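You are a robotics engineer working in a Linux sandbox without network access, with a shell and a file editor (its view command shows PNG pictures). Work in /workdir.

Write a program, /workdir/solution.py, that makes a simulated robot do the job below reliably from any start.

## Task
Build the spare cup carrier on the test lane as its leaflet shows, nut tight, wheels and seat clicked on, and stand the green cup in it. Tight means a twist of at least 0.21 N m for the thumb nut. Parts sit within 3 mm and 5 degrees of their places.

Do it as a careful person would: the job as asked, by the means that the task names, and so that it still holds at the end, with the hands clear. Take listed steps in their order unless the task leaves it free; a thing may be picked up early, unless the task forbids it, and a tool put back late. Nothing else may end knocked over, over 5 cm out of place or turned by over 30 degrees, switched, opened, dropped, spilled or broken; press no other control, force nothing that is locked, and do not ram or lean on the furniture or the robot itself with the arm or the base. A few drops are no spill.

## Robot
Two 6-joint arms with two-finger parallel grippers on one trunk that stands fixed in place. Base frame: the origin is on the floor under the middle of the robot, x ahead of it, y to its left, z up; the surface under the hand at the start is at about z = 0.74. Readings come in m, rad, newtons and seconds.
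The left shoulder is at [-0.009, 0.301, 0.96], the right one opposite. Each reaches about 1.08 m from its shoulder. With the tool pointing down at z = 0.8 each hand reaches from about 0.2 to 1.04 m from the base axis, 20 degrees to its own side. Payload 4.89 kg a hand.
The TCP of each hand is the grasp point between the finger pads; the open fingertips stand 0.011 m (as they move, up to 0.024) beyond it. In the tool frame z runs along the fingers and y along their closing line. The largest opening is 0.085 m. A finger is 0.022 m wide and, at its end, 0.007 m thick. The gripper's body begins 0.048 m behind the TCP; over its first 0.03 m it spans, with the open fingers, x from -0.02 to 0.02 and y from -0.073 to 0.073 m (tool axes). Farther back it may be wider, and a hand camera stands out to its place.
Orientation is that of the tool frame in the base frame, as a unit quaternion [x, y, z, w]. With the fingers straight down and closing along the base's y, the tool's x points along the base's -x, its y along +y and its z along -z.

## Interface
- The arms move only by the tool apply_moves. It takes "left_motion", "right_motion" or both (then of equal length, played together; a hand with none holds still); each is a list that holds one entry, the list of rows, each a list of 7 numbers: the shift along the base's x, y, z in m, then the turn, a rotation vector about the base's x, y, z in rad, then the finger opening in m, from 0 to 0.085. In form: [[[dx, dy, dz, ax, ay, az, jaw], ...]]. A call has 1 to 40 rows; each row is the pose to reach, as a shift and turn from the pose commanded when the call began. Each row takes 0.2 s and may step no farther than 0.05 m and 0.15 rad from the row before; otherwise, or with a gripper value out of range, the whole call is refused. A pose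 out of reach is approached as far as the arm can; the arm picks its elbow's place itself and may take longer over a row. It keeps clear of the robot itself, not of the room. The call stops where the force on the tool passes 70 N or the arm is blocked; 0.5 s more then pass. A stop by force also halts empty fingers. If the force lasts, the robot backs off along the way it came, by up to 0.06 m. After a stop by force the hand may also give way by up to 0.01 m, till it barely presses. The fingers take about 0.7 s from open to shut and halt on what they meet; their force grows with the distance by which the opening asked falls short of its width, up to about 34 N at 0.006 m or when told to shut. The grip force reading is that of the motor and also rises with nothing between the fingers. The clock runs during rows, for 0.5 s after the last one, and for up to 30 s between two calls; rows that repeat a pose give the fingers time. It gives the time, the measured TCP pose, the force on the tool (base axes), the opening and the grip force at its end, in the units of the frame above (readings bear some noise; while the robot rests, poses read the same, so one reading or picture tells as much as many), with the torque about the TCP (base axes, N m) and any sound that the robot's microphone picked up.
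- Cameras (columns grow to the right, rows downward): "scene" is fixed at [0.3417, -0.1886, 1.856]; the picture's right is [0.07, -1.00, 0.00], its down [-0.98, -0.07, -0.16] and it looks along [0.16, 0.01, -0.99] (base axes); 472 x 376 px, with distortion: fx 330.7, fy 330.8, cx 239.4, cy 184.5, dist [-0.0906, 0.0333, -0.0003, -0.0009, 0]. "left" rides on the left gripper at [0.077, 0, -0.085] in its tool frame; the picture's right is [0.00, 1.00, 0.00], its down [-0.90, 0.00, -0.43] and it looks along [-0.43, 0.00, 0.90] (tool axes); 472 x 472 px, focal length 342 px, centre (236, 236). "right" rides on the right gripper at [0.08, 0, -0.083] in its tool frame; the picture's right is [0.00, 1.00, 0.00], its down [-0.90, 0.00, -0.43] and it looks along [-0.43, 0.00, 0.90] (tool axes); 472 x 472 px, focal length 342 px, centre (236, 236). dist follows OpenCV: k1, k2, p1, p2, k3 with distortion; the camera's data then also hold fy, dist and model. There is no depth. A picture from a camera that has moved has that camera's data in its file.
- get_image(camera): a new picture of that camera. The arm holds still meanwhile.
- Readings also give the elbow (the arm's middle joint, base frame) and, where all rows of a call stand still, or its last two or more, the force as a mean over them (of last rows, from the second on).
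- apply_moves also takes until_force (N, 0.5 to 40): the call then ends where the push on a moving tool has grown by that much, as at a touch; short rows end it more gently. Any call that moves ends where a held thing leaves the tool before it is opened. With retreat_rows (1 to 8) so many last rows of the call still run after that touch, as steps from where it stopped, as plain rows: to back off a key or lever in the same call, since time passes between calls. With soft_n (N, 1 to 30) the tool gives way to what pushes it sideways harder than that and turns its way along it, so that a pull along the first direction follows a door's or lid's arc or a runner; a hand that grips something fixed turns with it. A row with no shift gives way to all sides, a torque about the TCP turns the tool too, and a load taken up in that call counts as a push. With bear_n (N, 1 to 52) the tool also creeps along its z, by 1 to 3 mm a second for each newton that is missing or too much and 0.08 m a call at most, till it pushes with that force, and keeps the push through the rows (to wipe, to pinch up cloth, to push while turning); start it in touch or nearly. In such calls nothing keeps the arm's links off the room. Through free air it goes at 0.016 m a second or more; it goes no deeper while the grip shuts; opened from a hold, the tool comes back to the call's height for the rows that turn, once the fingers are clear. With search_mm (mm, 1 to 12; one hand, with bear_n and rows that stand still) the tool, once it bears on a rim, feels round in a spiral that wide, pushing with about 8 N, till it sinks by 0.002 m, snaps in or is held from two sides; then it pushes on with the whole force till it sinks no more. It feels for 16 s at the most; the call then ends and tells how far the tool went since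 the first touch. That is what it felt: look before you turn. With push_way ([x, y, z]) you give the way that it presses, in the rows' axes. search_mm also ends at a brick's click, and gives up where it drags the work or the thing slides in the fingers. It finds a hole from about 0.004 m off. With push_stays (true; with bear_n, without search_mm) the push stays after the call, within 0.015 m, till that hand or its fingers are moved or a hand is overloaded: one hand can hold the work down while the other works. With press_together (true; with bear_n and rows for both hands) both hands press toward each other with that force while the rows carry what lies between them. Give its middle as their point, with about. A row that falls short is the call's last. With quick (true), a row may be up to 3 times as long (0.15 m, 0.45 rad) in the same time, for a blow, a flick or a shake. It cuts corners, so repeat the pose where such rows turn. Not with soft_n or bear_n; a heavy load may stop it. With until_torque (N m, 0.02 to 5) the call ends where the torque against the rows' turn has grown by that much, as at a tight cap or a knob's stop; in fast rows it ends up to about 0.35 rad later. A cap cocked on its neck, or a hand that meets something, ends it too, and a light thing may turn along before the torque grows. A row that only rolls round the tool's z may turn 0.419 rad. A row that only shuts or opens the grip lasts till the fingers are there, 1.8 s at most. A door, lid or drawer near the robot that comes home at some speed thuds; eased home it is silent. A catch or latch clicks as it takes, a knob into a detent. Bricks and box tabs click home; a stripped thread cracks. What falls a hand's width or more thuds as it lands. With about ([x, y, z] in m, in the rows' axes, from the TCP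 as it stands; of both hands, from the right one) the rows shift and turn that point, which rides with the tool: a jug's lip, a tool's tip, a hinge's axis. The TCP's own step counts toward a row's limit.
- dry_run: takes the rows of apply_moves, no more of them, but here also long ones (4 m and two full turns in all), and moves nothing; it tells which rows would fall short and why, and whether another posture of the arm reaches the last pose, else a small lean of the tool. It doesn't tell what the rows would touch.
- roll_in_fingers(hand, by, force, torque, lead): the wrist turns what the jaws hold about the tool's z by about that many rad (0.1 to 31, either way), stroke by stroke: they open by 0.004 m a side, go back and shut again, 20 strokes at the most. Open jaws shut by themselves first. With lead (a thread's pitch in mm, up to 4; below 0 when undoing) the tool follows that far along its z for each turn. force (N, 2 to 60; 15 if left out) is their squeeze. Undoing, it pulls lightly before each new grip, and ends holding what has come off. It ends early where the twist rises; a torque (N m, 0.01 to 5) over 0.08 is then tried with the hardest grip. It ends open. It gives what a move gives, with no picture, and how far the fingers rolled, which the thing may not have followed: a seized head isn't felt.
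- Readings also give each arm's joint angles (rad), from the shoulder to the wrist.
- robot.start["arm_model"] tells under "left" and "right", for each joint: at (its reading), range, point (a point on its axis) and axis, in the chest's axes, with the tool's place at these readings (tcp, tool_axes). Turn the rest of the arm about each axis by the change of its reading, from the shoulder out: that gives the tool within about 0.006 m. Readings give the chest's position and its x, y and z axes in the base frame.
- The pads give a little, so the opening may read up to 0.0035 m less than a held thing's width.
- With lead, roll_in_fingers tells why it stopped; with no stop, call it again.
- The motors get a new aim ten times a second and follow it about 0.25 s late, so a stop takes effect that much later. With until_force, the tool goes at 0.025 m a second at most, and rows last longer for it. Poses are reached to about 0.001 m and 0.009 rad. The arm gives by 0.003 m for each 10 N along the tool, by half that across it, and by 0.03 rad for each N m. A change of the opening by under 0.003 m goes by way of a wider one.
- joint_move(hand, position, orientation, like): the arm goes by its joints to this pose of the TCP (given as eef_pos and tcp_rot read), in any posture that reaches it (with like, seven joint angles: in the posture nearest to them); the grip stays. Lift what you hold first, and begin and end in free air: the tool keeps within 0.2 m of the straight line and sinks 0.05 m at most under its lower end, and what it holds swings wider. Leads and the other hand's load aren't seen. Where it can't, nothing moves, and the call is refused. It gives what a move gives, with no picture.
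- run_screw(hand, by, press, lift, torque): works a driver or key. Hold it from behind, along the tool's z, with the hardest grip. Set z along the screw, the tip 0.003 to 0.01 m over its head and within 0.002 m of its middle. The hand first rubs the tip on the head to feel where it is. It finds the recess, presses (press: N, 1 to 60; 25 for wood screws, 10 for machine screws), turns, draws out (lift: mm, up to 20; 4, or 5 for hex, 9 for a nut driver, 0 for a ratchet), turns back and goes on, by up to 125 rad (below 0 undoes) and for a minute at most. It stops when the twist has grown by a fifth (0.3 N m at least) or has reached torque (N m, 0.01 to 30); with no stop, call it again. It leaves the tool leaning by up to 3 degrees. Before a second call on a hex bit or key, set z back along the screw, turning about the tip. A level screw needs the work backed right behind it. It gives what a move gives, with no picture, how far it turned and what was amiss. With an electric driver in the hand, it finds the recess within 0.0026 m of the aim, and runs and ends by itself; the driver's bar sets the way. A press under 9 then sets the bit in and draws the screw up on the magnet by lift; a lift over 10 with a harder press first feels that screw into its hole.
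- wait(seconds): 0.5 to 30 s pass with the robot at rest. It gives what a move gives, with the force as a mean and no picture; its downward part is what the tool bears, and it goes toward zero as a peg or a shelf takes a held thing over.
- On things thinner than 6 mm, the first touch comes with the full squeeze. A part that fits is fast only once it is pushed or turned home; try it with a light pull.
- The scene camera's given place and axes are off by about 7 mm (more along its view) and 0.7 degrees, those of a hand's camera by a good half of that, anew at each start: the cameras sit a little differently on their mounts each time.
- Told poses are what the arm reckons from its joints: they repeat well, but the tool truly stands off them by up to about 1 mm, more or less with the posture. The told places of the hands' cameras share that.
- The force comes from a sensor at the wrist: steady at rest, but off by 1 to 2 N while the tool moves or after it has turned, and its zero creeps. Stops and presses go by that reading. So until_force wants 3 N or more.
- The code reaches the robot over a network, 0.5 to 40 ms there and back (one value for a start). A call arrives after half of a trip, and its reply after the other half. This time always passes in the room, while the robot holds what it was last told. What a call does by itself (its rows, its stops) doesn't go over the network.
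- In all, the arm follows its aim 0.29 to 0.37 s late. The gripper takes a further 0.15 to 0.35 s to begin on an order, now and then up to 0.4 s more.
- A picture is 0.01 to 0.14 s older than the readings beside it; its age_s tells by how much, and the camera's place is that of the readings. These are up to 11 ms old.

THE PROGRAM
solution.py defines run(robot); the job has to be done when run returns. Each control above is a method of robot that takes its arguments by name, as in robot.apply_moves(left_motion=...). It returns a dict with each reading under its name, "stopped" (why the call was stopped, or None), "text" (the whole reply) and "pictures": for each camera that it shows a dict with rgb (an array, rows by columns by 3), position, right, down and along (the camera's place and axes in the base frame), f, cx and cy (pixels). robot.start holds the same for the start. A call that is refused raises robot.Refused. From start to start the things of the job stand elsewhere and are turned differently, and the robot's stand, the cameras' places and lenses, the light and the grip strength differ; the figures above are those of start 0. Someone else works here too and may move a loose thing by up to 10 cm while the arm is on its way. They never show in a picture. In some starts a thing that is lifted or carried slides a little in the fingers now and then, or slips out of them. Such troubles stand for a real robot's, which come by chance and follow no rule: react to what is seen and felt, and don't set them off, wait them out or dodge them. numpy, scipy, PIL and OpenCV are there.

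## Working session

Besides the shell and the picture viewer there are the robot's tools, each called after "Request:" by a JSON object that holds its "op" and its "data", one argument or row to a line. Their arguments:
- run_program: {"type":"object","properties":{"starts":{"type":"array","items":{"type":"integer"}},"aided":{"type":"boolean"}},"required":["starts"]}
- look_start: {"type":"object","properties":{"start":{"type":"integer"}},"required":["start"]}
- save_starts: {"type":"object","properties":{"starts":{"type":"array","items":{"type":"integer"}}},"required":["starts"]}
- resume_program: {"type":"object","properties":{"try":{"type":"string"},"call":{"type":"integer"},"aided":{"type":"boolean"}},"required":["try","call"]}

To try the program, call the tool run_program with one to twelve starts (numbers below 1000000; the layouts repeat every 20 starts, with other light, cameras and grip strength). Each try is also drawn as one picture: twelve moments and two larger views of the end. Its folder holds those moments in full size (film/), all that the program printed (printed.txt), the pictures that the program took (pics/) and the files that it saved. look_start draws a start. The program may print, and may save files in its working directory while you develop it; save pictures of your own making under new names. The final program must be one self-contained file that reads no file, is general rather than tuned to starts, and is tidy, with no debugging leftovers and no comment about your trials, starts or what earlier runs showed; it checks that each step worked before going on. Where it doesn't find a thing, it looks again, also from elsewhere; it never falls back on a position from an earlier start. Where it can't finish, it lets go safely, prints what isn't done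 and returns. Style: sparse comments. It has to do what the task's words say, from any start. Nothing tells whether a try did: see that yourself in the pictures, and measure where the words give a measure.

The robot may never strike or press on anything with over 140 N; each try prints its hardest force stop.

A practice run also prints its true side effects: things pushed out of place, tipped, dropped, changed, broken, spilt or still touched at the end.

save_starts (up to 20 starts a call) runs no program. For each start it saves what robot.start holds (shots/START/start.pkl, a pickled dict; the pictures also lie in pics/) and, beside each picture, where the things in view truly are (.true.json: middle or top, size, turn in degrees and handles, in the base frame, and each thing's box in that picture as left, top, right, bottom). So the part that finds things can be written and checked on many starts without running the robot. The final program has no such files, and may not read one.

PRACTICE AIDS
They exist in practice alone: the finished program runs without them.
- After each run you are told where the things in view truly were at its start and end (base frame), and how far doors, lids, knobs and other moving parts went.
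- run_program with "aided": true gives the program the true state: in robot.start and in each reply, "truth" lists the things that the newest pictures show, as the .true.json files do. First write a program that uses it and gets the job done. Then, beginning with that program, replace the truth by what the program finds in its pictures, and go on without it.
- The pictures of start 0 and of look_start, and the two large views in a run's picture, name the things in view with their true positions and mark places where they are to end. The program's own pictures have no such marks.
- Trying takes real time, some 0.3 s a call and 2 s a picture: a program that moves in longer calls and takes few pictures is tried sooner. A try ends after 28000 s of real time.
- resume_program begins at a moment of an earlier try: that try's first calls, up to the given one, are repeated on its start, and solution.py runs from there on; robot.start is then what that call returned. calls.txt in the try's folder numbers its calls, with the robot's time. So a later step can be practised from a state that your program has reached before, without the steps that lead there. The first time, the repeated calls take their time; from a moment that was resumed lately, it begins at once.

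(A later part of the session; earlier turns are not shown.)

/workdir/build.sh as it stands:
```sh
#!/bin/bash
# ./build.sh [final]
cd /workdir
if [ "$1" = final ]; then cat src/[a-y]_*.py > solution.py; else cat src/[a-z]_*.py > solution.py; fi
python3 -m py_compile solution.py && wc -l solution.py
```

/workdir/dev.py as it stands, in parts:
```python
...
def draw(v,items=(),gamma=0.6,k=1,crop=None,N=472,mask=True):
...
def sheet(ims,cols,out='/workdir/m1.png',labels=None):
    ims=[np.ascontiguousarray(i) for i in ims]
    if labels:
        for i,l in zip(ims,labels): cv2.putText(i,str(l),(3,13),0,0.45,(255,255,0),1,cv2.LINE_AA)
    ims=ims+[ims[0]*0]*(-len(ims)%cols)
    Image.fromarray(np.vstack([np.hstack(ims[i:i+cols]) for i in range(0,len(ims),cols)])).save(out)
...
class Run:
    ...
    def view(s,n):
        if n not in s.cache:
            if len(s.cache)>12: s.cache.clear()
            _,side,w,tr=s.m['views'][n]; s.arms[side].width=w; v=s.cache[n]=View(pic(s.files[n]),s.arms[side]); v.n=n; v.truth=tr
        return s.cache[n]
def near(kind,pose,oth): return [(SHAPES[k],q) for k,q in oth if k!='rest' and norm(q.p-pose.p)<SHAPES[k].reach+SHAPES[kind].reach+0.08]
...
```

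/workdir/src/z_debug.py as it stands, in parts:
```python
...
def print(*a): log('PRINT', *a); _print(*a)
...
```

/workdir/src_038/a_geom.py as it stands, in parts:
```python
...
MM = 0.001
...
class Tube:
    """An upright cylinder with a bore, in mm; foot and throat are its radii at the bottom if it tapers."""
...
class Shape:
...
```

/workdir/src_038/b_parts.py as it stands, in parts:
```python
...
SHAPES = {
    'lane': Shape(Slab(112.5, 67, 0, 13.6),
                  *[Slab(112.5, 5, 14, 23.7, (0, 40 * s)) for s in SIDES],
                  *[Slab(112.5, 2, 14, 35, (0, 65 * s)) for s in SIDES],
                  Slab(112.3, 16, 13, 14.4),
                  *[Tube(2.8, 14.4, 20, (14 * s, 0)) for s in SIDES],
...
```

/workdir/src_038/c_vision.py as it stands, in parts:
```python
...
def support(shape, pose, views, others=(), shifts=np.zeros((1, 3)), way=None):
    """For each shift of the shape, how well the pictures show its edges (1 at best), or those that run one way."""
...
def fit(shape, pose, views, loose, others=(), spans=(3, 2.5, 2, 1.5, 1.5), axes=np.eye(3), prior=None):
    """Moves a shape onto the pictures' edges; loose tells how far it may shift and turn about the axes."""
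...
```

Request:
{"op": "run_program", "data": {
  "starts": [67,68,69,70,71,82]
}}

```text
start 67: the program ran to its end; ended at 941 s after 434 calls; force stops 0; side effects: none; picture: runs/038_start67/film.png
truly, at the start (base frame, m): belt clamp middle [0.944, -0.386, 0.761], turned -170.0 degrees; carrier sled middle [0.705, 0.18, 0.761], turned -144.0 degrees; drum seal middle [0.874, -0.002, 0.752], turned -90.0 degrees; carrier drum middle [0.943, 0.259, 0.759], turned 177.0 degrees; ballast weight middle [0.842, -0.276, 0.751], turned -138.0 degrees; sensor slug middle [0.592, -0.131, 0.753], turned -22.0 degrees; ballast weight middle [0.666, -0.226, 0.751], turned 126.0 degrees; sensor slug middle [0.925, -0.325, 0.753], turned 73.0 degrees; test cup middle [0.889, -0.47, 0.793], turned -84.0 degrees; guide wheel middle [0.535, -0.13, 0.747], turned -123.0 degrees; guide wheel middle [0.51, -0.251, 0.747], turned 38.0 degrees; guide wheel middle [0.619, -0.318, 0.747], turned -71.0 degrees; guide wheel middle [0.666, -0.301, 0.747], turned -85.0 degrees; thumb nut middle [0.674, -0.515, 0.747], turned 76.0 degrees; cup seat middle [0.867, -0.176, 0.754], turned 86.0 degrees; orange valve cap middle [0.662, 0.42, 0.756], turned 90.0 degrees
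truly, at the end (base frame, m): belt clamp middle [0.732, -0.09, 0.775], turned -91.0 degrees; carrier sled middle [0.732, -0.089, 0.785], turned -90.0 degrees; carrier drum middle [0.732, -0.09, 0.795], turned 90.0 degrees; ballast weight middle [0.731, -0.122, 0.791], turned -114.0 degrees; sensor slug middle [0.694, -0.09, 0.793], turned -22.0 degrees; ballast weight middle [0.732, -0.057, 0.791], turned 138.0 degrees; test cup middle [0.734, -0.09, 0.872], turned -54.0 degrees; guide wheel middle [0.782, -0.15, 0.779], turned -130.0 degrees; guide wheel middle [0.682, -0.149, 0.779], turned 46.0 degrees; guide wheel middle [0.782, -0.03, 0.779], turned -50.0 degrees; guide wheel middle [0.682, -0.029, 0.779], turned -61.0 degrees; cup seat middle [0.732, -0.09, 0.823], turned 93.0 degrees
the carrier is built and the cup stands in it

start 68: the program ran to its end; ended at 930 s after 452 calls; force stops 0; side effects: none; picture: runs/038_start68/film.png
truly, at the start (base frame, m): belt clamp middle [0.56, -0.324, 0.761], turned -170.0 degrees; carrier sled middle [0.631, 0.121, 0.761], turned -105.0 degrees; drum seal middle [0.845, 0.085, 0.752], turned -81.0 degrees; carrier drum middle [0.85, 0.256, 0.759], turned 176.0 degrees; ballast weight middle [0.629, -0.211, 0.751], turned -125.0 degrees; sensor slug middle [0.546, -0.267, 0.753], turned 158.0 degrees; ballast weight middle [0.508, -0.191, 0.751], turned 60.0 degrees; sensor slug middle [0.827, -0.389, 0.753], turned -32.0 degrees; test cup middle [0.952, -0.393, 0.793], turned 33.0 degrees; guide wheel middle [0.705, -0.369, 0.747], turned -45.0 degrees; guide wheel middle [0.596, -0.152, 0.747], turned 93.0 degrees; guide wheel middle [0.614, 0.002, 0.747], turned 141.0 degrees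; guide wheel middle [0.577, -0.484, 0.747], turned 44.0 degrees; thumb nut middle [0.719, -0.29, 0.747], turned -173.0 degrees; cup seat middle [0.86, -0.166, 0.754], turned 100.0 degrees; seal rest middle [0.845, 0.085, 0.745], turned -81.0 degrees
truly, at the end (base frame, m): belt clamp middle [0.732, -0.089, 0.775], turned -89.0 degrees; carrier sled middle [0.731, -0.089, 0.785], turned -89.0 degrees; carrier drum middle [0.731, -0.089, 0.795], turned 91.0 degrees; ballast weight middle [0.732, -0.122, 0.791], turned -117.0 degrees; test cup middle [0.733, -0.088, 0.872], turned 54.0 degrees; guide wheel middle [0.782, -0.149, 0.779], turned -22.0 degrees; guide wheel middle [0.682, -0.15, 0.779], turned 92.0 degrees; guide wheel middle [0.781, -0.029, 0.779], turned 123.0 degrees; guide wheel middle [0.681, -0.03, 0.779], turned 29.0 degrees; thumb nut middle [0.731, -0.089, 0.801], turned -177.0 degrees; cup seat middle [0.731, -0.089, 0.823], turned 108.0 degrees
the wheel is not where it was seen
the carrier is built and the cup stands in it

start 69: the program ran to its end; ended at 905 s after 429 calls; force stops 0; side effects: none; picture: runs/038_start69/film.png
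truly, at the start (base frame, m): belt clamp middle [0.643, -0.592, 0.761], turned 163.0 degrees; carrier sled middle [0.575, 0.012, 0.761], turned -76.0 degrees; drum seal middle [0.815, -0.085, 0.752], turned -71.0 degrees; carrier drum middle [0.754, 0.129, 0.759], turned 58.0 degrees; ballast weight middle [0.517, -0.277, 0.751], turned -68.0 degrees; sensor slug middle [0.479, -0.327, 0.753], turned 114.0 degrees; ballast weight middle [0.584, -0.482, 0.751], turned 151.0 degrees; sensor slug middle [0.694, -0.378, 0.753], turned -64.0 degrees; test cup middle [0.87, -0.564, 0.793], turned 4.0 degrees; guide wheel middle [0.555, -0.115, 0.747], turned -142.0 degrees; guide wheel middle [0.468, -0.232, 0.747], turned 131.0 degrees; guide wheel middle [0.775, -0.525, 0.747], turned 171.0 degrees; guide wheel middle [0.716, -0.529, 0.747], turned -1.0 degrees; thumb nut middle [0.599, -0.211, 0.747], turned 20.0 degrees; cup seat middle [0.813, -0.283, 0.754], turned 89.0 degrees; orange valve cap middle [0.612, 0.32, 0.756], turned 90.0 degrees
truly, at the end (base frame, m): belt clamp middle [0.682, -0.189, 0.775], turned -91.0 degrees; carrier sled middle [0.682, -0.189, 0.785], turned -91.0 degrees; carrier drum middle [0.682, -0.189, 0.795], turned 89.0 degrees; ballast weight middle [0.682, -0.222, 0.791], turned -62.0 degrees; ballast weight middle [0.682, -0.157, 0.791], turned -178.0 degrees; sensor slug middle [0.645, -0.189, 0.793], turned -49.0 degrees; test cup middle [0.682, -0.19, 0.872], turned 32.0 degrees; guide wheel middle [0.631, -0.248, 0.779], turned -160.0 degrees; guide wheel middle [0.634, -0.128, 0.779], turned 137.0 degrees; guide wheel middle [0.734, -0.131, 0.779], turned -160.0 degrees; guide wheel middle [0.731, -0.251, 0.779], turned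 20.0 degrees; thumb nut middle [0.682, -0.189, 0.801], turned 4.0 degrees; cup seat middle [0.682, -0.189, 0.823], turned 97.0 degrees
the carrier is built and the cup stands in it

start 70: the program ran to its end; ended at 877 s after 420 calls; force stops 0; side effects: none; picture: runs/038_start70/film.png
truly, at the start (base frame, m): belt clamp middle [0.505, -0.266, 0.761], turned 86.0 degrees; carrier sled middle [0.519, 0.134, 0.761], turned -84.0 degrees; drum seal middle [0.743, 0.066, 0.752], turned -102.0 degrees; carrier drum middle [0.881, 0.265, 0.759], turned 158.0 degrees; ballast weight middle [0.578, -0.269, 0.751], turned -66.0 degrees; sensor slug middle [0.696, -0.282, 0.753], turned 69.0 degrees; ballast weight middle [0.336, -0.201, 0.751], turned -1.0 degrees; sensor slug middle [0.661, -0.372, 0.753], turned 117.0 degrees; test cup middle [0.436, -0.394, 0.793], turned -147.0 degrees; guide wheel middle [0.47, -0.084, 0.747], turned -32.0 degrees; guide wheel middle [0.442, -0.134, 0.747], turned -46.0 degrees; guide wheel middle [0.766, -0.301, 0.747], turned 168.0 degrees; guide wheel middle [0.558, -0.427, 0.747], turned 46.0 degrees; thumb nut middle [0.516, -0.14, 0.747], turned 102.0 degrees; cup seat middle [0.822, -0.423, 0.754], turned 148.0 degrees; seal rest middle [0.743, 0.066, 0.745], turned -102.0 degrees
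truly, at the end (base frame, m): belt clamp middle [0.632, -0.09, 0.775], turned 89.0 degrees; carrier sled middle [0.632, -0.091, 0.785], turned -91.0 degrees; carrier drum middle [0.631, -0.09, 0.795], turned 89.0 degrees; ballast weight middle [0.632, -0.058, 0.791], turned -52.0 degrees; ballast weight middle [0.632, -0.123, 0.791], turned 22.0 degrees; test cup middle [0.633, -0.091, 0.872], turned -117.0 degrees; guide wheel middle [0.683, -0.031, 0.779], turned -32.0 degrees; guide wheel middle [0.681, -0.151, 0.779], turned -55.0 degrees; guide wheel middle [0.581, -0.15, 0.779], turned -180.0 degrees; guide wheel middle [0.583, -0.03, 0.779], turned 75.0 degrees; thumb nut middle [0.632, -0.091, 0.801], turned 88.0 degrees; cup seat middle [0.631, -0.09, 0.823], turned 180.0 degrees; orange valve cap middle [0.562, 0.42, 0.756], turned 90.0 degrees; yellow valve cap middle [0.562, 0.48, 0.756], turned 90.0 degrees; red valve cap middle [0.562, 0.54, 0.756], turned 90.0 degrees
the carrier is built and the cup stands in it

start 71: the program ran to its end; ended at 886 s after 420 calls; force stops 0; side effects: none; picture: runs/038_start71/film.png
truly, at the start (base frame, m): belt clamp middle [0.616, -0.346, 0.761], turned 109.0 degrees; carrier sled middle [0.58, 0.171, 0.761], turned 121.0 degrees; drum seal middle [0.805, 0.063, 0.752], turned -90.0 degrees; carrier drum middle [0.815, 0.214, 0.759], turned 78.0 degrees; ballast weight middle [0.688, -0.503, 0.751], turned -171.0 degrees; sensor slug middle [0.762, -0.427, 0.753], turned -87.0 degrees; ballast weight middle [0.567, -0.447, 0.751], turned -141.0 degrees; sensor slug middle [0.568, -0.217, 0.753], turned -57.0 degrees; test cup middle [0.95, -0.413, 0.793], turned -32.0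 degrees; guide wheel middle [0.51, -0.081, 0.747], turned 30.0 degrees; guide wheel middle [0.734, -0.549, 0.747], turned -3.0 degrees; guide wheel middle [0.829, -0.101, 0.747], turned 48.0 degrees; guide wheel middle [0.499, -0.207, 0.747], turned 99.0 degrees; thumb nut middle [0.739, -0.335, 0.747], turned -144.0 degrees; cup seat middle [0.822, -0.195, 0.754], turned 90.0 degrees; seal rest middle [0.805, 0.063, 0.745], turned -90.0 degrees
truly, at the end (base frame, m): belt clamp middle [0.682, -0.09, 0.775], turned 90.0 degrees; carrier sled middle [0.681, -0.09, 0.785], turned 90.0 degrees; carrier drum middle [0.681, -0.09, 0.795], turned 90.0 degrees; test cup middle [0.683, -0.089, 0.872], turned -8.0 degrees; guide wheel middle [0.631, -0.03, 0.779], turned 30.0 degrees; guide wheel middle [0.731, -0.03, 0.779], turned 56.0 degrees; guide wheel middle [0.631, -0.15, 0.779], turned 99.0 degrees; thumb nut middle [0.681, -0.09, 0.801], turned -146.0 degrees; cup seat middle [0.681, -0.09, 0.823], turned 97.0 degrees; orange valve cap middle [0.612, 0.42, 0.756], turned 90.0 degrees
the right arm finds no free way
the carrier is built and the cup stands in it

start 82: the program ran to its end; ended at 937 s after 434 calls; force stops 0; side effects: none; picture: runs/038_start82/film.png
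truly, at the start (base frame, m): belt clamp middle [0.751, -0.303, 0.761], turned 93.0 degrees; carrier sled middle [0.769, 0.156, 0.761], turned -40.0 degrees; drum seal middle [0.964, -0.092, 0.752], turned -113.0 degrees; carrier drum middle [0.941, 0.143, 0.759], turned 88.0 degrees; ballast weight middle [0.703, -0.344, 0.751], turned -166.0 degrees; sensor slug middle [0.633, -0.182, 0.753], turned 86.0 degrees; ballast weight middle [0.853, -0.423, 0.751], turned -28.0 degrees; sensor slug middle [0.748, -0.08, 0.753], turned 76.0 degrees; test cup middle [1.035, -0.445, 0.793], turned -52.0 degrees; guide wheel middle [0.697, -0.441, 0.747], turned -20.0 degrees; guide wheel middle [0.66, -0.119, 0.747], turned 52.0 degrees; guide wheel middle [0.745, -0.039, 0.747], turned -52.0 degrees; guide wheel middle [0.692, -0.167, 0.747], turned -29.0 degrees; thumb nut middle [0.895, -0.493, 0.747], turned 177.0 degrees; cup seat middle [0.929, -0.265, 0.754], turned 120.0 degrees
truly, at the end (base frame, m): belt clamp middle [0.832, -0.089, 0.775], turned 88.0 degrees; carrier sled middle [0.831, -0.09, 0.785], turned -92.0 degrees; carrier drum middle [0.832, -0.089, 0.795], turned 88.0 degrees; sensor slug middle [0.793, -0.088, 0.793], turned -73.0 degrees; test cup middle [0.831, -0.087, 0.872], turned -29.0 degrees; guide wheel middle [0.883, -0.031, 0.779], turned 7.0 degrees; guide wheel middle [0.78, -0.148, 0.779], turned 44.0 degrees; guide wheel middle [0.783, -0.028, 0.779], turned -53.0 degrees; guide wheel middle [0.88, -0.151, 0.779], turned -31.0 degrees; cup seat middle [0.832, -0.089, 0.823], turned 132.0 degrees
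the carrier is built and the cup stands in it
```

```bash
cd /workdir; cp solution.py final_038.py; ls runs | tail -8; cat runs/038_start71/printed.txt; ls runs/038_start82/film
```

```text
037_start65
037_start66
038_start67
038_start68
038_start69
038_start70
038_start71
038_start82
the right arm finds no free way
the carrier is built and the cup stands in it
00_0s.png
01_31s.png
02_63s.png
03_104s.png
04_165s.png
05_208s.png
06_260s.png
07_327s.png
08_404s.png
09_633s.png
10_789s.png
11_937s.png
```

View /workdir/runs/038_start82/film.png

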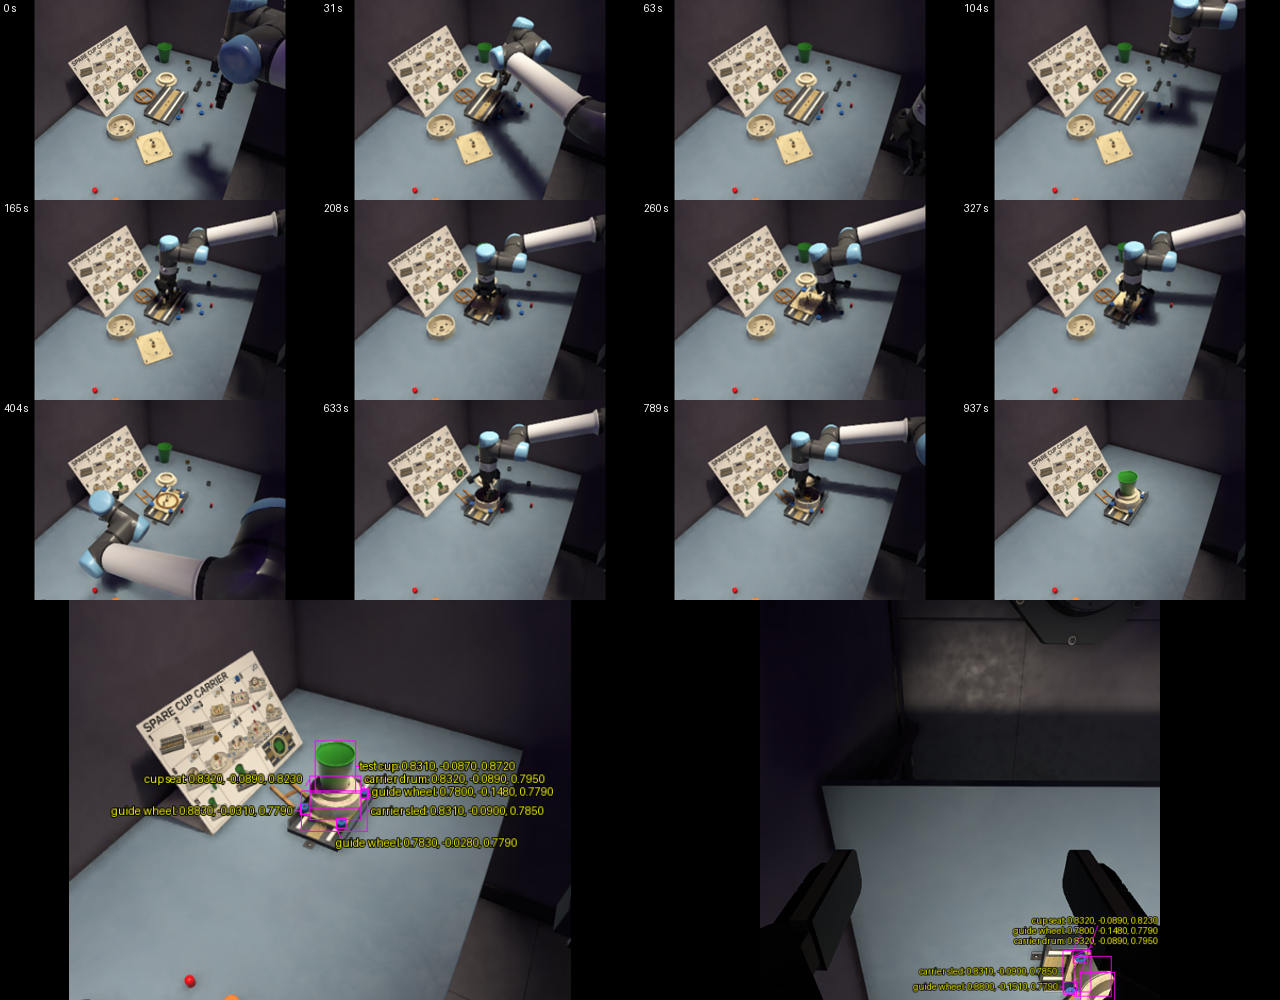

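```bash
cd /workdir; for r in 033_start37 033_start38 033_start53 033_start54 034_start55 034_start56 034_start58 034_start59 034_start60 037_start63 037_start64; do echo "== $r"; awk '/torque asked for/{f=1} f' runs/$r/log.txt | grep -E 'measure (sled|drum|clamp|seat)|pick drum|PRESS' | sed 's/  */ /g' | awk '{ if ($0 ~ /measure/) {k=$5; s=$0; sub(/.*lane/,"",s); sc=$0; sub(/.*measure [a-z]* /,"",sc); sub(/ rise.*/,"",sc); printf "%s%s%s; ", k, (k=="sled"? sc: ""), s} else printf "%s; ", $4 }'; echo; sed -n '/STEP cup/,$p' runs/$r/log.txt | grep -E 'pick|hold|lower|measure cup' | tail -5| grep -vE 'measure cup .*lane \[ *-[0-9]{2,}' | sed 's/  */ /g' | cut -c1-160; done
```

```text
== 033_start37
sled[0.61 0.67] [-0.52 0.66 24.5 ] -0.0; clamp [-0.66 0.08 14.4 ] -0.9; clamp [ 0.28 -1.52 14.4 ] -1.1; clamp [-0.46 -0.32 14.4 ] 0.1; drum [ 0.31 0.25 36.1 ] 1.0; drum [ 0.59 0.13 36.1 ] 0.8; drum [ 0.45 0.82 36.1 ] 0.7; seat [-180.19 -118.03 -0.05] ; seat [-180.01 -117.86 -0.05] ; seat [ 0.62 0.88 68.8 ] ; 
[412 p139 865s] hold cup 0.56 d [ 0.38 1.22 -0.16] rot [-0.31 0.21 -0.03] w 4.8/4.8 true [-0.7 1.5 0.1] tilt 0
[414 p139 871s] lower gap -0.6 touch true [-0.6 1.2 -0.8] tilt 0
[420 p141 878s] measure cup [0.64 0.7 ] rise 2.1 d [-0.9 1.52 0. ] rot [ 0.02 -0.12 0.01] lane [ 2.14 1.78 79. ] 
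== 033_start38
sled[0.64 0.67] [ 0.82 0.03 24.5 ] 0.0; clamp [ 0.27 -0.35 14.4 ] -1.0; clamp [ 0.54 0.21 14.4 ] -1.1; clamp [ 0.43 0.26 14.4 ] -1.0; drum [ 1. -0.16 36.1 ] 1.0; drum [ 0.79 -0.66 36.1 ] 0.8; drum [ 0.63 -0.58 36.1 ] 0.6; seat [-127.07 -126.32 -0.02] ; seat [-126.99 -126.23 -0.02] ; seat [ 0.68 -0.74 68.8 ] ; 
[417 p142 868s] hold cup 0.59 d [-0.21 2.8 -0.33] rot [-0.68 0.11 -0.01] w 5.6/5.6 true [-1.5 0.1 -0.4] tilt 1
[419 p142 874s] lower gap -0.1 touch true [-0.9 -0.3 -0.1] tilt 1
[425 p144 879s] measure cup [0.62 0.63] rise 1.5 d [ 0.8 -0.78 0. ] rot [ 0.02 -0.12 -0.02] lane [-0.12 -1.53 79. ] 
== 033_start53
sled[0.26 0.19] [-2.03 -1.4 24.5 ] -0.2; clamp [-0.17 -0.66 14.4 ] -0.1; clamp [-0.79 -1.27 14.4 ] -0.5; drum [-0.11 0.1 36.1 ] 0.7; drum [ 0.4 0.38 36.1 ] 0.1; drum [ 0.2 0.43 36.1 ] 0.1; seat [-219.41 -25.23 0.31] ; seat [-219.26 -25.05 0.31] ; seat [ 0.73 0.6 68.8 ] ; 
[410 p140 892s] hold cup 0.66 d [ 1.43 1.94 -0.23] rot [-0.4 -0.2 0.02] w 4.8/4.8 true [ 0. 0.6 -0.4] tilt 1
[412 p140 897s] lower gap -0.4 touch true [ 0.6 -0. -0.4] tilt 0
[418 p142 903s] measure cup [0.62 0.71] rise 1.5 d [0.12 0.28 0. ] rot [-0.01 -0.05 0. ] lane [ 1.03 0.47 79. ] 
== 033_start54
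sled[0.61 0.57] [ 0.39 -0.12 24.5 ] 1.0; clamp [-0.07 0.05 14.4 ] 0.3; clamp [ 0.2 -0.27 14.4 ] 0.4; drum [ 0.38 -0.28 36.1 ] 0.5; drum [ 0.36 -0.49 36.1 ] 0.9; PRESS; drum [ 1.37 0.12 36.1 ] 0.7; seat [-105.62 -135.71 0.14] ; seat [-105.66 -135.47 0.14] ; seat [ 1.4 0.25 68.8 ] ; 
[442 p144 916s] hold cup 0.61 d [ 0.45 3.12 -0.39] rot [-0.13 -0.08 0.01] w 4.4/4.4 true [-0.5 0. 0.5] tilt 0
[444 p144 922s] lower gap -0.2 touch true [-0.5 0.7 -0.3] tilt 0
[450 p146 928s] measure cup [0.65 0.74] rise 2.0 d [-0.6 -0.18 0. ] rot [-0.01 -0.1 -0.02] lane [ 1.23 0.86 79. ] 
== 034_start55
sled[0.7 0.63] [-0.66 0.61 24.5 ] 0.2; clamp [-1.32 0.03 14.4 ] 0.0; clamp [-1.73 0.48 14.4 ] 0.1; PRESS; drum [ 0.91 -0.13 36.1 ] 0.7; drum [ 0.9 -0.54 36.1 ] 0.7; drum [ 1. -0.65 36.1 ] 0.7; seat [-138.9 -139.86 -0.22] ; seat [-138.73 -139.71 -0.22] ; seat [ 0.71 -0.66 68.8 ] ; 
[382 p130 795s] hold cup 0.62 d [ 1.62 1.41 -0.18] rot [-0.12 -0.58 0.07] w 5.3/5.6 true [-1. -0.1 0.3] tilt 1
[384 p130 802s] lower gap -0.1 touch true [-0.9 -0.4 -0. ] tilt 0
[390 p132 808s] measure cup [0.63 0.7 ] rise 1.6 d [ 0.52 -0.32 0. ] rot [-0.03 -0.07 -0. ] lane [ 0.38 -1.19 79. ] 
== 034_start56
sled[0.63 0.7 ] [ 0.85 0.35 24.5 ] 1.7; pick; drum [ 0.77 0.38 36.1 ] 1.6; drum [ 0.64 0.22 36.1 ] 1.6; clamp [ 0.29 0.12 14.4 ] 0.7; clamp [-0.48 -0.42 14.4 ] 0.1; drum [ 0.99 -0.29 36.1 ] 0.2; PRESS; drum [-0.55 1.3 36.1 ] -0.2; drum [-0.35 1.33 36.1 ] 0.1; seat [ -85.53 -132.27 0.25] ; seat [ -85.5 -131.9 0.25] ; seat [-0.37 0.5 68.8 ] ; 
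[405 p136 852s] hold cup 0.58 d [ 0.35 3.44 -0.42] rot [-0.43 -0.06 0.01] w 5.2/5.2 true [ 0.2 -0.2 -0.1] tilt 1
[407 p136 858s] lower gap -0.2 touch true [-0.2 0.4 -0.3] tilt 0
[413 p138 866s] measure cup [0.66 0.7 ] rise 1.6 d [0.57 0.04 0. ] rot [-0.04 -0.07 -0. ] lane [-0.33 -0.05 79. ] 
== 034_start58
sled[0.41 0.35] [-0.13 1.25 24.5 ] -0.7; clamp [-0.8 0.11 14.4 ] -1.3; clamp [-0.6 0.05 14.4 ] -2.0; drum [-0.59 -0.17 36.1 ] -0.7; drum [-0.83 -0.26 36.1 ] -0.8; drum [-0.79 -0.11 36.1 ] -0.9; seat [-126.92 -126.63 -0.09] ; seat [-126.75 -126.47 -0.09] ; seat [-0.72 -0.1 68.8 ] ; 
[391 p132 812s] hold cup 0.65 d [-0.22 3.28 -0.39] rot [-0.33 0.09 -0.01] w 5.1/5.1 true [-0.6 -0. 0.4] tilt 1
[393 p132 818s] lower gap -0.2 touch true [-0.7 -0.3 -0.1] tilt 0
[399 p134 824s] measure cup [0.67 0.69] rise 2.0 d [ 0.03 -0.71 0. ] rot [-0.02 -0.05 -0.01] lane [-1.44 -0.13 79. ] 
== 034_start59
sled[0.73 0.76] [ 0.17 -0.55 24.5 ] -0.2; clamp [ 0.61 -0.37 14.4 ] -0.9; clamp [ 0.58 0.31 14.4 ] -0.0; drum [ 0.22 -0.39 36.1 ] 0.1; drum [ 0.35 -0.27 36.1 ] 0.1; drum [ 0.16 -0.41 36.1 ] -0.5; seat [-106.58 -132.81 -0.03] ; seat [-106.54 -132.81 -0.03] ; seat [ 0.4 0.05 68.8 ] ; 
[389 p131 840s] hold cup 0.63 d [ 1.03 2.9 -0.35] rot [-0.57 -0.06 0.01] w 5.3/5.3 true [-1. -0.3 0.3] tilt 1
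[391 p131 846s] lower gap 0.1 touch true [-1.3 -0.7 0.2] tilt 0
[397 p133 852s] measure cup [0.66 0.68] rise 1.6 d [ 0.42 -0.17 0. ] rot [-0.02 -0.08 -0.01] lane [ 0.22 -0.37 79. ] 
== 034_start60
sled[0.57 0.73] [ 1.05 0.26 24.5 ] -1.0; clamp [ 0.47 -0.07 14.4 ] -1.2; clamp [ 0.12 0.31 14.4 ] -0.0; drum [ 0.58 -0.1 36.1 ] -1.0; drum [ 0.61 -0.1 36.1 ] -1.0; drum [ 0.55 0.1 36.1 ] -1.1; seat [ -98.32 -129.8 -0.2 ] ; seat [ -98.25 -129.75 -0.2 ] ; seat [ 0.37 0.06 68.8 ] ; 
[439 p148 902s] hold cup 0.61 d [ 0.36 1.43 -0.17] rot [-0.4 -0.12 0.01] w 5.2/5.2 true [-1.1 -1.8 0.9] tilt 1
[441 p148 908s] lower gap -0.2 touch true [-0.8 -2.1 0.1] tilt 0
[447 p150 914s] measure cup [0.67 0.74] rise 1.6 d [ 0.44 -0.91 0. ] rot [ 0.02 -0.02 -0. ] lane [-0.56 -0.38 79. ] 
== 037_start63
sled[0.58 0.64] [ 1.18 1.9 24.5 ] -1.5; pick; drum [ 0.79 1.05 36.1 ] -0.3; drum [ 0.73 0.77 36.1 ] 0.0; clamp [-0.34 0.88 14.4 ] 0.4; clamp [ 0. 0.31 14.4 ] 1.0; drum [ 0.82 0.65 36.31] 1.2; PRESS; drum [ 0.84 0.72 36.31] 1.1; drum [ 0.49 0.7 36.31] 1.1; seat [-150.87 -117.12 -0.44] ; seat [-150.71 -116.96 -0.44] ; seat [ 0.52 0.78 69.01] ; 
[435 p146 973s] hold cup 0.76 d [ 2.23 -1.86 6.84] rot [ 0.19 -0.14 -0.02] w 5.5/5.5 true [-1.1 1. 3.5] tilt 0
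[437 p146 979s] lower gap 3.2 touch true [-2. 0.6 3.5] tilt 0
[444 p148 986s] measure cup [0.66 0.73] rise 1.6 d [1.01 0.57 0. ] rot [-0.01 -0.16 0.02] lane [ 1.06 -0.24 79.21] 
== 037_start64
sled[0.65 0.57] [-0.02 0.39 24.5 ] -0.2; clamp [-0.51 -0.65 14.4 ] 0.2; clamp [ 0.89 0.85 14.4 ] -0.0; drum [-0.15 0.35 36.1 ] 0.1; drum [-0.46 0.37 36.1 ] -0.4; drum [-0.81 0.08 36.1 ] -0.5; seat [-157.54 -123.53 0.17] ; seat [-157.61 -123.31 0.17] ; seat [-0.82 0.02 68.8 ] ; 
[404 p135 851s] hold cup 0.59 d [ 0.13 -2.62 -0.34] rot [0.43 0.04 0.01] w 4.3/4.3 true [-1.7 0.2 0.4] tilt 0
[406 p135 858s] lower gap -0.4 touch true [-1.6 0.4 -0.3] tilt 0
[412 p137 864s] measure cup [0.6 0.67] rise 1.3 d [0.45 0.07 0. ] rot [ 0.11 -0.25 0.04] lane [-0.74 -0.43 79. ] 
```

```bash
cd /workdir; ./build.sh >/dev/null; cat dev.py; cp final_038.py solution.py
```

```text
import glob,json,pickle,sys,time
for f in sorted(glob.glob('/workdir/src/[a-y]_*.py')): exec(compile(open(f).read(),f,'exec'))
from PIL import Image
np.set_printoptions(precision=4,suppress=True,linewidth=170)
class FakeArm:
    offset=np.zeros(3)
    def rebase(s,o): s.offset=o
    def __init__(s,start,side,err=None):
        p=start['pictures'][side]
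        tool=Pose(start[side+'_eef_pos'],Rotation.from_quat(start[side+'_tcp_rot']).as_matrix())
        s.mount=tool.inv()*Pose(p['position'],Rotation.from_matrix(np.array([p['right'],p['down'],p['along']]).T).as_matrix())
        s.mount_error=Pose([0,0,0]) if err is None else Pose(np.array(err[:3])*MM,turn(np.array(err[3:])*MM)); s.calibrated=err is not None; s.width=0.085
def pic(path):
    p=json.load(open(path.replace('.png','.json'))); p['rgb']=np.array(Image.open(path).convert('RGB')); return p
def shot(i): return pickle.load(open(f'/workdir/shots/{i%20}/start.pkl','rb'))
def truth(i): return json.load(open(f'/workdir/shots/{i%20}/pics/000_scene.true.json'))['things']
def draw(v,items=(),gamma=0.6,k=1,crop=None,N=472,mask=True):
    im=(255*(v.rgb/255.)**gamma).astype('uint8')
    if mask:
        e=(cv2.dilate(v.free,np.ones((3,3),'uint8'))!=v.free); im[e]=(0,255,255)
    A=np.array([[k,0,0],[0,k,0]],float)
    if crop is not None:
        uv=v.pixels(crop[1](np.vstack([p for p,_ in crop[0].rims]))).clip(0,472)
        m=(uv.max(0)+uv.min(0))/2; hs=(uv.max(0)-uv.min(0)).max()/2+14; k=N/2/hs
        A=np.array([[k,0,N/2-k*m[0]],[0,k,N/2-k*m[1]]])
    else: N=int(472*k)
    im=cv2.warpAffine(im,A,(N,N),flags=cv2.INTER_CUBIC)
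    for j,(sh,ps) in enumerate(items):
        _,uv,_=v.edges(sh,ps)
        for u in uv@A[:,:2].T+A[:,2]: cv2.circle(im,tuple((u*16).astype(int).tolist()),13,[(255,0,0),(0,255,0),(255,255,0)][j%3 if crop is not None else 0],-1,cv2.LINE_AA,4)
    return im
def sheet(ims,cols,out='/workdir/m1.png',labels=None):
    ims=[np.ascontiguousarray(i) for i in ims]
    if labels:
        for i,l in zip(ims,labels): cv2.putText(i,str(l),(3,13),0,0.45,(255,255,0),1,cv2.LINE_AA)
    ims=ims+[ims[0]*0]*(-len(ims)%cols)
    Image.fromarray(np.vstack([np.hstack(ims[i:i+cols]) for i in range(0,len(ims),cols)])).save(out)
NAMES={'belt clamp':'clamp','carrier sled':'sled','drum seal':'seal','carrier drum':'drum','ballast weight':'weight','sensor slug':'slug','test cup':'cup','guide wheel':'wheel','thumb nut':'nut','cup seat':'seat'}
def load_run(d,upto=10**9,pick=None):
    m=pickle.load(open(d+'/meta.pkl','rb')); arms={}
    for side,(p,R,ep,eR,*o) in m['arms'].items():
        a=FakeArm.__new__(FakeArm); a.mount=Pose(p,R); a.mount_error=Pose(ep,eR); a.calibrated=True; a.side=side; a.load=None; a.offset=o[0] if o else np.zeros(3); arms[side]=a
    vs=[]
    files=[f for f in sorted(glob.glob(d+'/pics/*.png'),key=lambda f:(int(f.split('/')[-1].split('_')[0]),f)) if 'scene' not in f]
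    for n,((_,side,w,tr),f) in enumerate(zip(m['views'],files)):
        if n>upto or (pick is not None and n not in pick): continue
        arms[side].width=w; v=View(pic(f),arms[side]); v.n=n; v.truth=tr; vs.append(v)
    return vs,Pose(*m['lane']),m
def true_pose(t): return Pose([*t['centre'][:2],TABLE+0.01*(t['name']=='drum seal')],spin(np.radians(t['yaw'])))

def rebench(d,upto=10**9):
    vs,lane,m=load_run(d,upto); B=Builder.__new__(Builder) if 'Builder' in globals() else Scout.__new__(Scout); B.floor=TABLE+.11; B.reliefs={}; B.active=None; B.views=vs; B.left,B.right=B.arms=(vs[0].arm,vs[1].arm)
    B.lane=Thing('lane',lane); B.lane.fixed=True; B.things=[B.lane]; B.walls=[]; B.leaflet=None
    return B,m
def recal(B):
    for a in B.arms: a.calibrated=False; a.mount_error=Pose([0,0,0]); a.offset=np.zeros(3)
    for a in B.arms: B.adjust(a,[v for v in B.views[2:] if v.arm is a][:8])
class Run:
    def __init__(s,d):
        s.d=d; s.m=m=pickle.load(open(d+'/meta.pkl','rb')); s.arms={}; s.cache={}
        for side,(p,R,ep,eR,o) in m['arms'].items():
            a=FakeArm.__new__(FakeArm); a.mount=Pose(p,R); a.mount_error=Pose(ep,eR); a.calibrated=True; a.side=side; a.offset=o; a.load=None; s.arms[side]=a
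        s.files=[f for f in sorted(glob.glob(d+'/pics/*.png'),key=lambda f:(int(f.split('/')[-1].split('_')[0]),f)) if 'scene' not in f]
        s.lane=Pose(*m['lane'])
        s.recs=[(tag,kind,ns,Pose(*p),[(k,Pose(*q)) for k,q in oth]) for tag,kind,ns,p,oth in m['recs']]
    def view(s,n):
        if n not in s.cache:
            if len(s.cache)>12: s.cache.clear()
            _,side,w,tr=s.m['views'][n]; s.arms[side].width=w; v=s.cache[n]=View(pic(s.files[n]),s.arms[side]); v.n=n; v.truth=tr
        return s.cache[n]
def near(kind,pose,oth): return [(SHAPES[k],q) for k,q in oth if k!='rest' and norm(q.p-pose.p)<SHAPES[k].reach+SHAPES[kind].reach+0.08]
_vi=View.__init__
def _vinit(s,p,a): _vi(s,p,a); s.rgb=np.asarray(p['rgb'])[...,:3]
View.__init__=_vinit
```

```bash
cd /workdir; cat > t46.py <<'EOF'
# cup rim from pictures: triangulate height and radii from the two-view records; draw a few holds
from dev import *
ims=[]
for d in sorted(glob.glob('runs/03[34]_*'))[:12]:
    R=Run(d); recs=[r for r in R.recs if r[1]=='cup']
    if not recs: continue
    out=d[5:]
    for tag,kind,ns,pose,oth in [r for r in recs if r[0]=='measure' and len(r[2])==2][-2:]:
        vs=[R.view(n) for n in ns]; best=[]
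        for r in np.arange(43.5,47.1,0.5):
            for z in np.arange(102,110.1,1):
                sh=Shape(Tube(r,z-0.5,z,bore=r-2.6)); sh.rims=[l for l in sh.rims if l[0][0,2]>(z-0.1)*MM]
                p=fit(sh,pose,vs,[.003,.003,1e-5,.002,.002,.01],spans=(4,3,2,1.5))[0]
                best.append((support(sh,p,vs)[0],r,z))
        out+=' | '+' '.join(f'{s:.2f}:{r}/{z:.0f}' for s,r,z in sorted(best)[::-1][:3])
    print(out,flush=True)
    h=[r for r in recs if r[0]=='hold'][-1]
    if len(ims)<3: ims.append(draw(R.view(h[2][0]),[(SHAPES['cup'],h[3])],k=1.3))
sheet(ims,3)
EOF
OMP_NUM_THREADS=1 timeout 500 python3 t46.py
```

```text
033_start37 | 0.73:46.0/105 0.73:45.5/106 0.72:45.5/107 | 0.74:45.5/106 0.73:45.5/105 0.72:45.0/107
033_start38 | 0.76:45.5/106 0.76:45.5/107 0.75:45.0/107 | 0.76:45.5/106 0.76:45.5/105 0.74:45.0/107
033_start53 | 0.79:45.5/106 0.77:46.0/105 0.76:46.0/104 | 0.79:45.5/105 0.77:46.0/105 0.76:45.5/106
033_start54 | 0.82:46.0/105 0.81:45.5/106 0.80:45.5/105 | 0.76:45.5/105 0.76:45.0/106 0.73:45.5/106
034_start55 | 0.77:45.5/106 0.75:45.0/107 0.72:45.5/105 | 0.75:45.5/105 0.72:45.0/106 0.70:45.5/106
034_start56 | 0.79:45.0/107 0.79:45.5/105 0.78:45.0/106 | 0.78:45.5/105 0.76:45.0/106 0.75:45.5/106
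034_start58 | 0.80:45.5/106 0.80:45.0/107 0.79:45.5/107 | 0.77:45.5/105 0.76:45.0/106 0.76:45.5/106
034_start59 | 0.75:45.5/106 0.74:45.0/107 0.73:45.5/107 | 0.77:45.5/105 0.76:45.0/106 0.73:46.0/105
034_start60 | 0.82:45.5/106 0.80:45.0/107 0.79:45.5/107 | 0.76:45.5/105 0.74:45.0/106 0.73:46.0/104
```

View /workdir/m1.png

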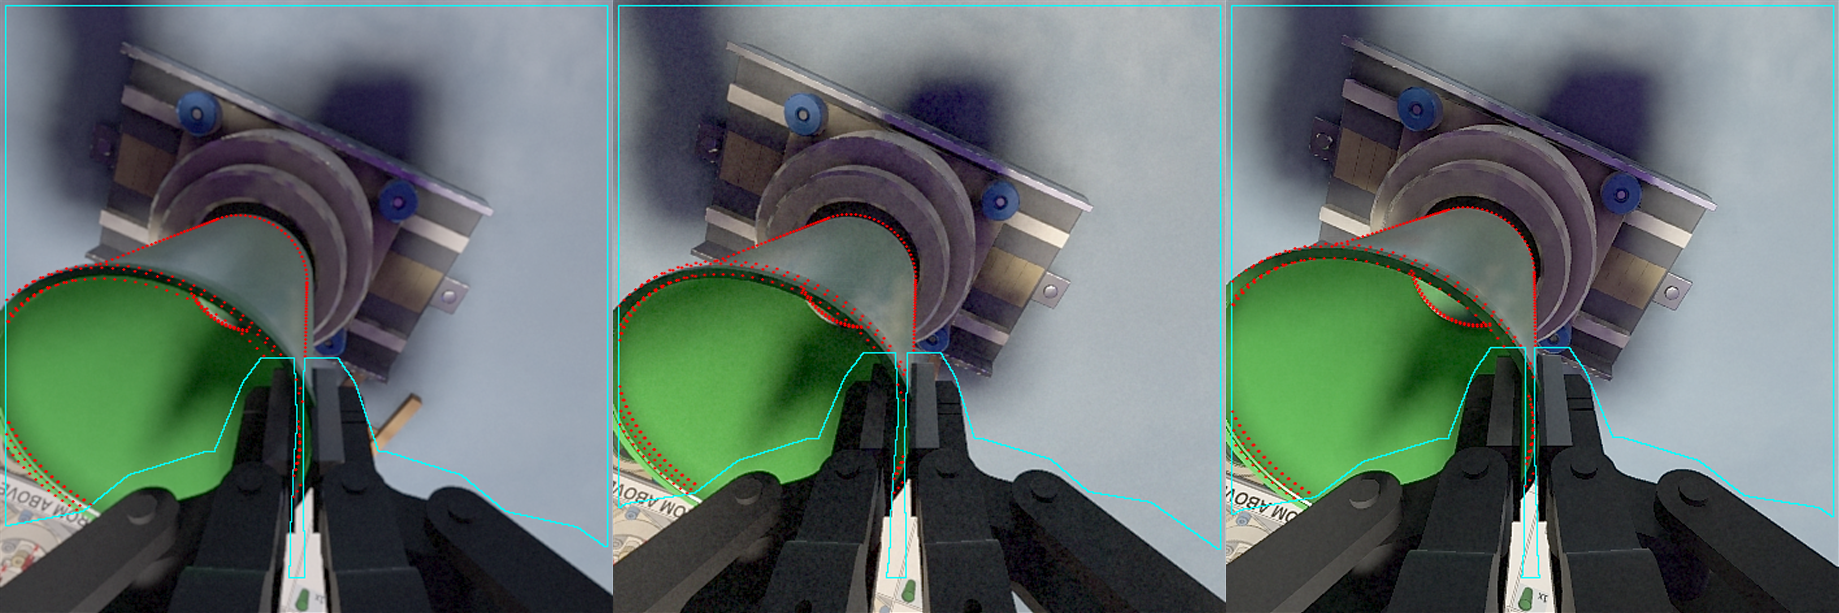

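```bash
cd /workdir; cat > t47.py <<'EOF'
from dev import *
import multiprocessing
cv2.setNumThreads(1)
D=[]
for d in sorted(glob.glob('runs/03[34]_*'))[:12]:
    R=Run(d); recs=[r for r in R.recs if r[1]=='cup']
    if not recs: continue
    for tag,kind,ns,pose,oth in [r for r in recs if r[0]=='measure' and len(r[2])==2][-2:]+[r for r in recs if r[0]=='hold'][-1:]:
        D.append((tag,[R.view(n) for n in ns],pose,near('cup',pose,oth) if tag!='hold' else []))
def shape(x):
    r,b,z1,z0,w,f,th=x
    return Shape(Tube(r,z0,z1,bore=b),Tube(w,0,z0,bore=b-0.3,foot=f,throat=th),ray_steps=60)
def val(x):
    sh=shape(x); t=[]
    for tag,vs,pose,oth in D:
        p=fit(sh,pose,vs,[.003,.003,3e-4 if tag=='hold' else 1e-5,.02 if tag=='hold' else .002,.02 if tag=='hold' else .002,.01],oth,spans=(5,4,2.5,1.5))[0]
        t.append(support(sh,p,vs,oth)[0])
    return np.mean(t)
x=np.array([45.5,42.9,105.7,103.4,43.4,29.6,28.7])
print(val([44.7,42.1,105.4,103.4,42.7,29.6,28.7]),val(x),flush=True)
with multiprocessing.Pool(2) as P:
  for it in range(2):
    for k in range(7):
        c=[x+np.eye(7)[k]*s*(1,0.6)[it] for s in (-0.8,-0.4,0,0.4,0.8)]; v=P.map(val,c); x=c[int(np.argmax(v))]; print(k,np.round(v,3),x,flush=True)
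EOF
OMP_NUM_THREADS=1 timeout 560 python3 t47.py
```

```text
0.5440998884638494 0.6724970006473804
0 [0.621 0.66  0.672 0.656 0.615] [ 45.5  42.9 105.7 103.4  43.4  29.6  28.7]
1 [0.562 0.63  0.672 0.657 0.609] [ 45.5  42.9 105.7 103.4  43.4  29.6  28.7]
2 [0.676 0.679 0.672 0.667 0.658] [ 45.5  42.9 105.3 103.4  43.4  29.6  28.7]
3 [0.634 0.654 0.679 0.703 0.723] [ 45.5  42.9 105.3 104.2  43.4  29.6  28.7]
4 [0.678 0.706 0.723 0.731 0.731] [ 45.5  42.9 105.3 104.2  43.8  29.6  28.7]
5 [0.705 0.722 0.731 0.742 0.748] [ 45.5  42.9 105.3 104.2  43.8  30.4  28.7]
6 [0.732 0.739 0.748 0.75  0.747] [ 45.5  42.9 105.3 104.2  43.8  30.4  29.1]
0 [0.715 0.74  0.75  0.738 0.721] [ 45.5  42.9 105.3 104.2  43.8  30.4  29.1]
1 [0.7   0.742 0.75  0.733 0.714] [ 45.5  42.9 105.3 104.2  43.8  30.4  29.1]
2 [0.714 0.721 0.75  0.762 0.764] [ 45.5   42.9  105.78 104.2   43.8   30.4   29.1 ]
3 [0.724 0.747 0.764 0.775 0.781] [ 45.5   42.9  105.78 104.68  43.8   30.4   29.1 ]
4 [0.779 0.78  0.781 0.78  0.778] [ 45.5   42.9  105.78 104.68  43.8   30.4   29.1 ]
5 [0.778 0.78  0.781 0.778 0.776] [ 45.5   42.9  105.78 104.68  43.8   30.4   29.1 ]
6 [0.781 0.781 0.781 0.781 0.778] [ 45.5   42.9  105.78 104.68  43.8   30.4   29.1 ]
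```

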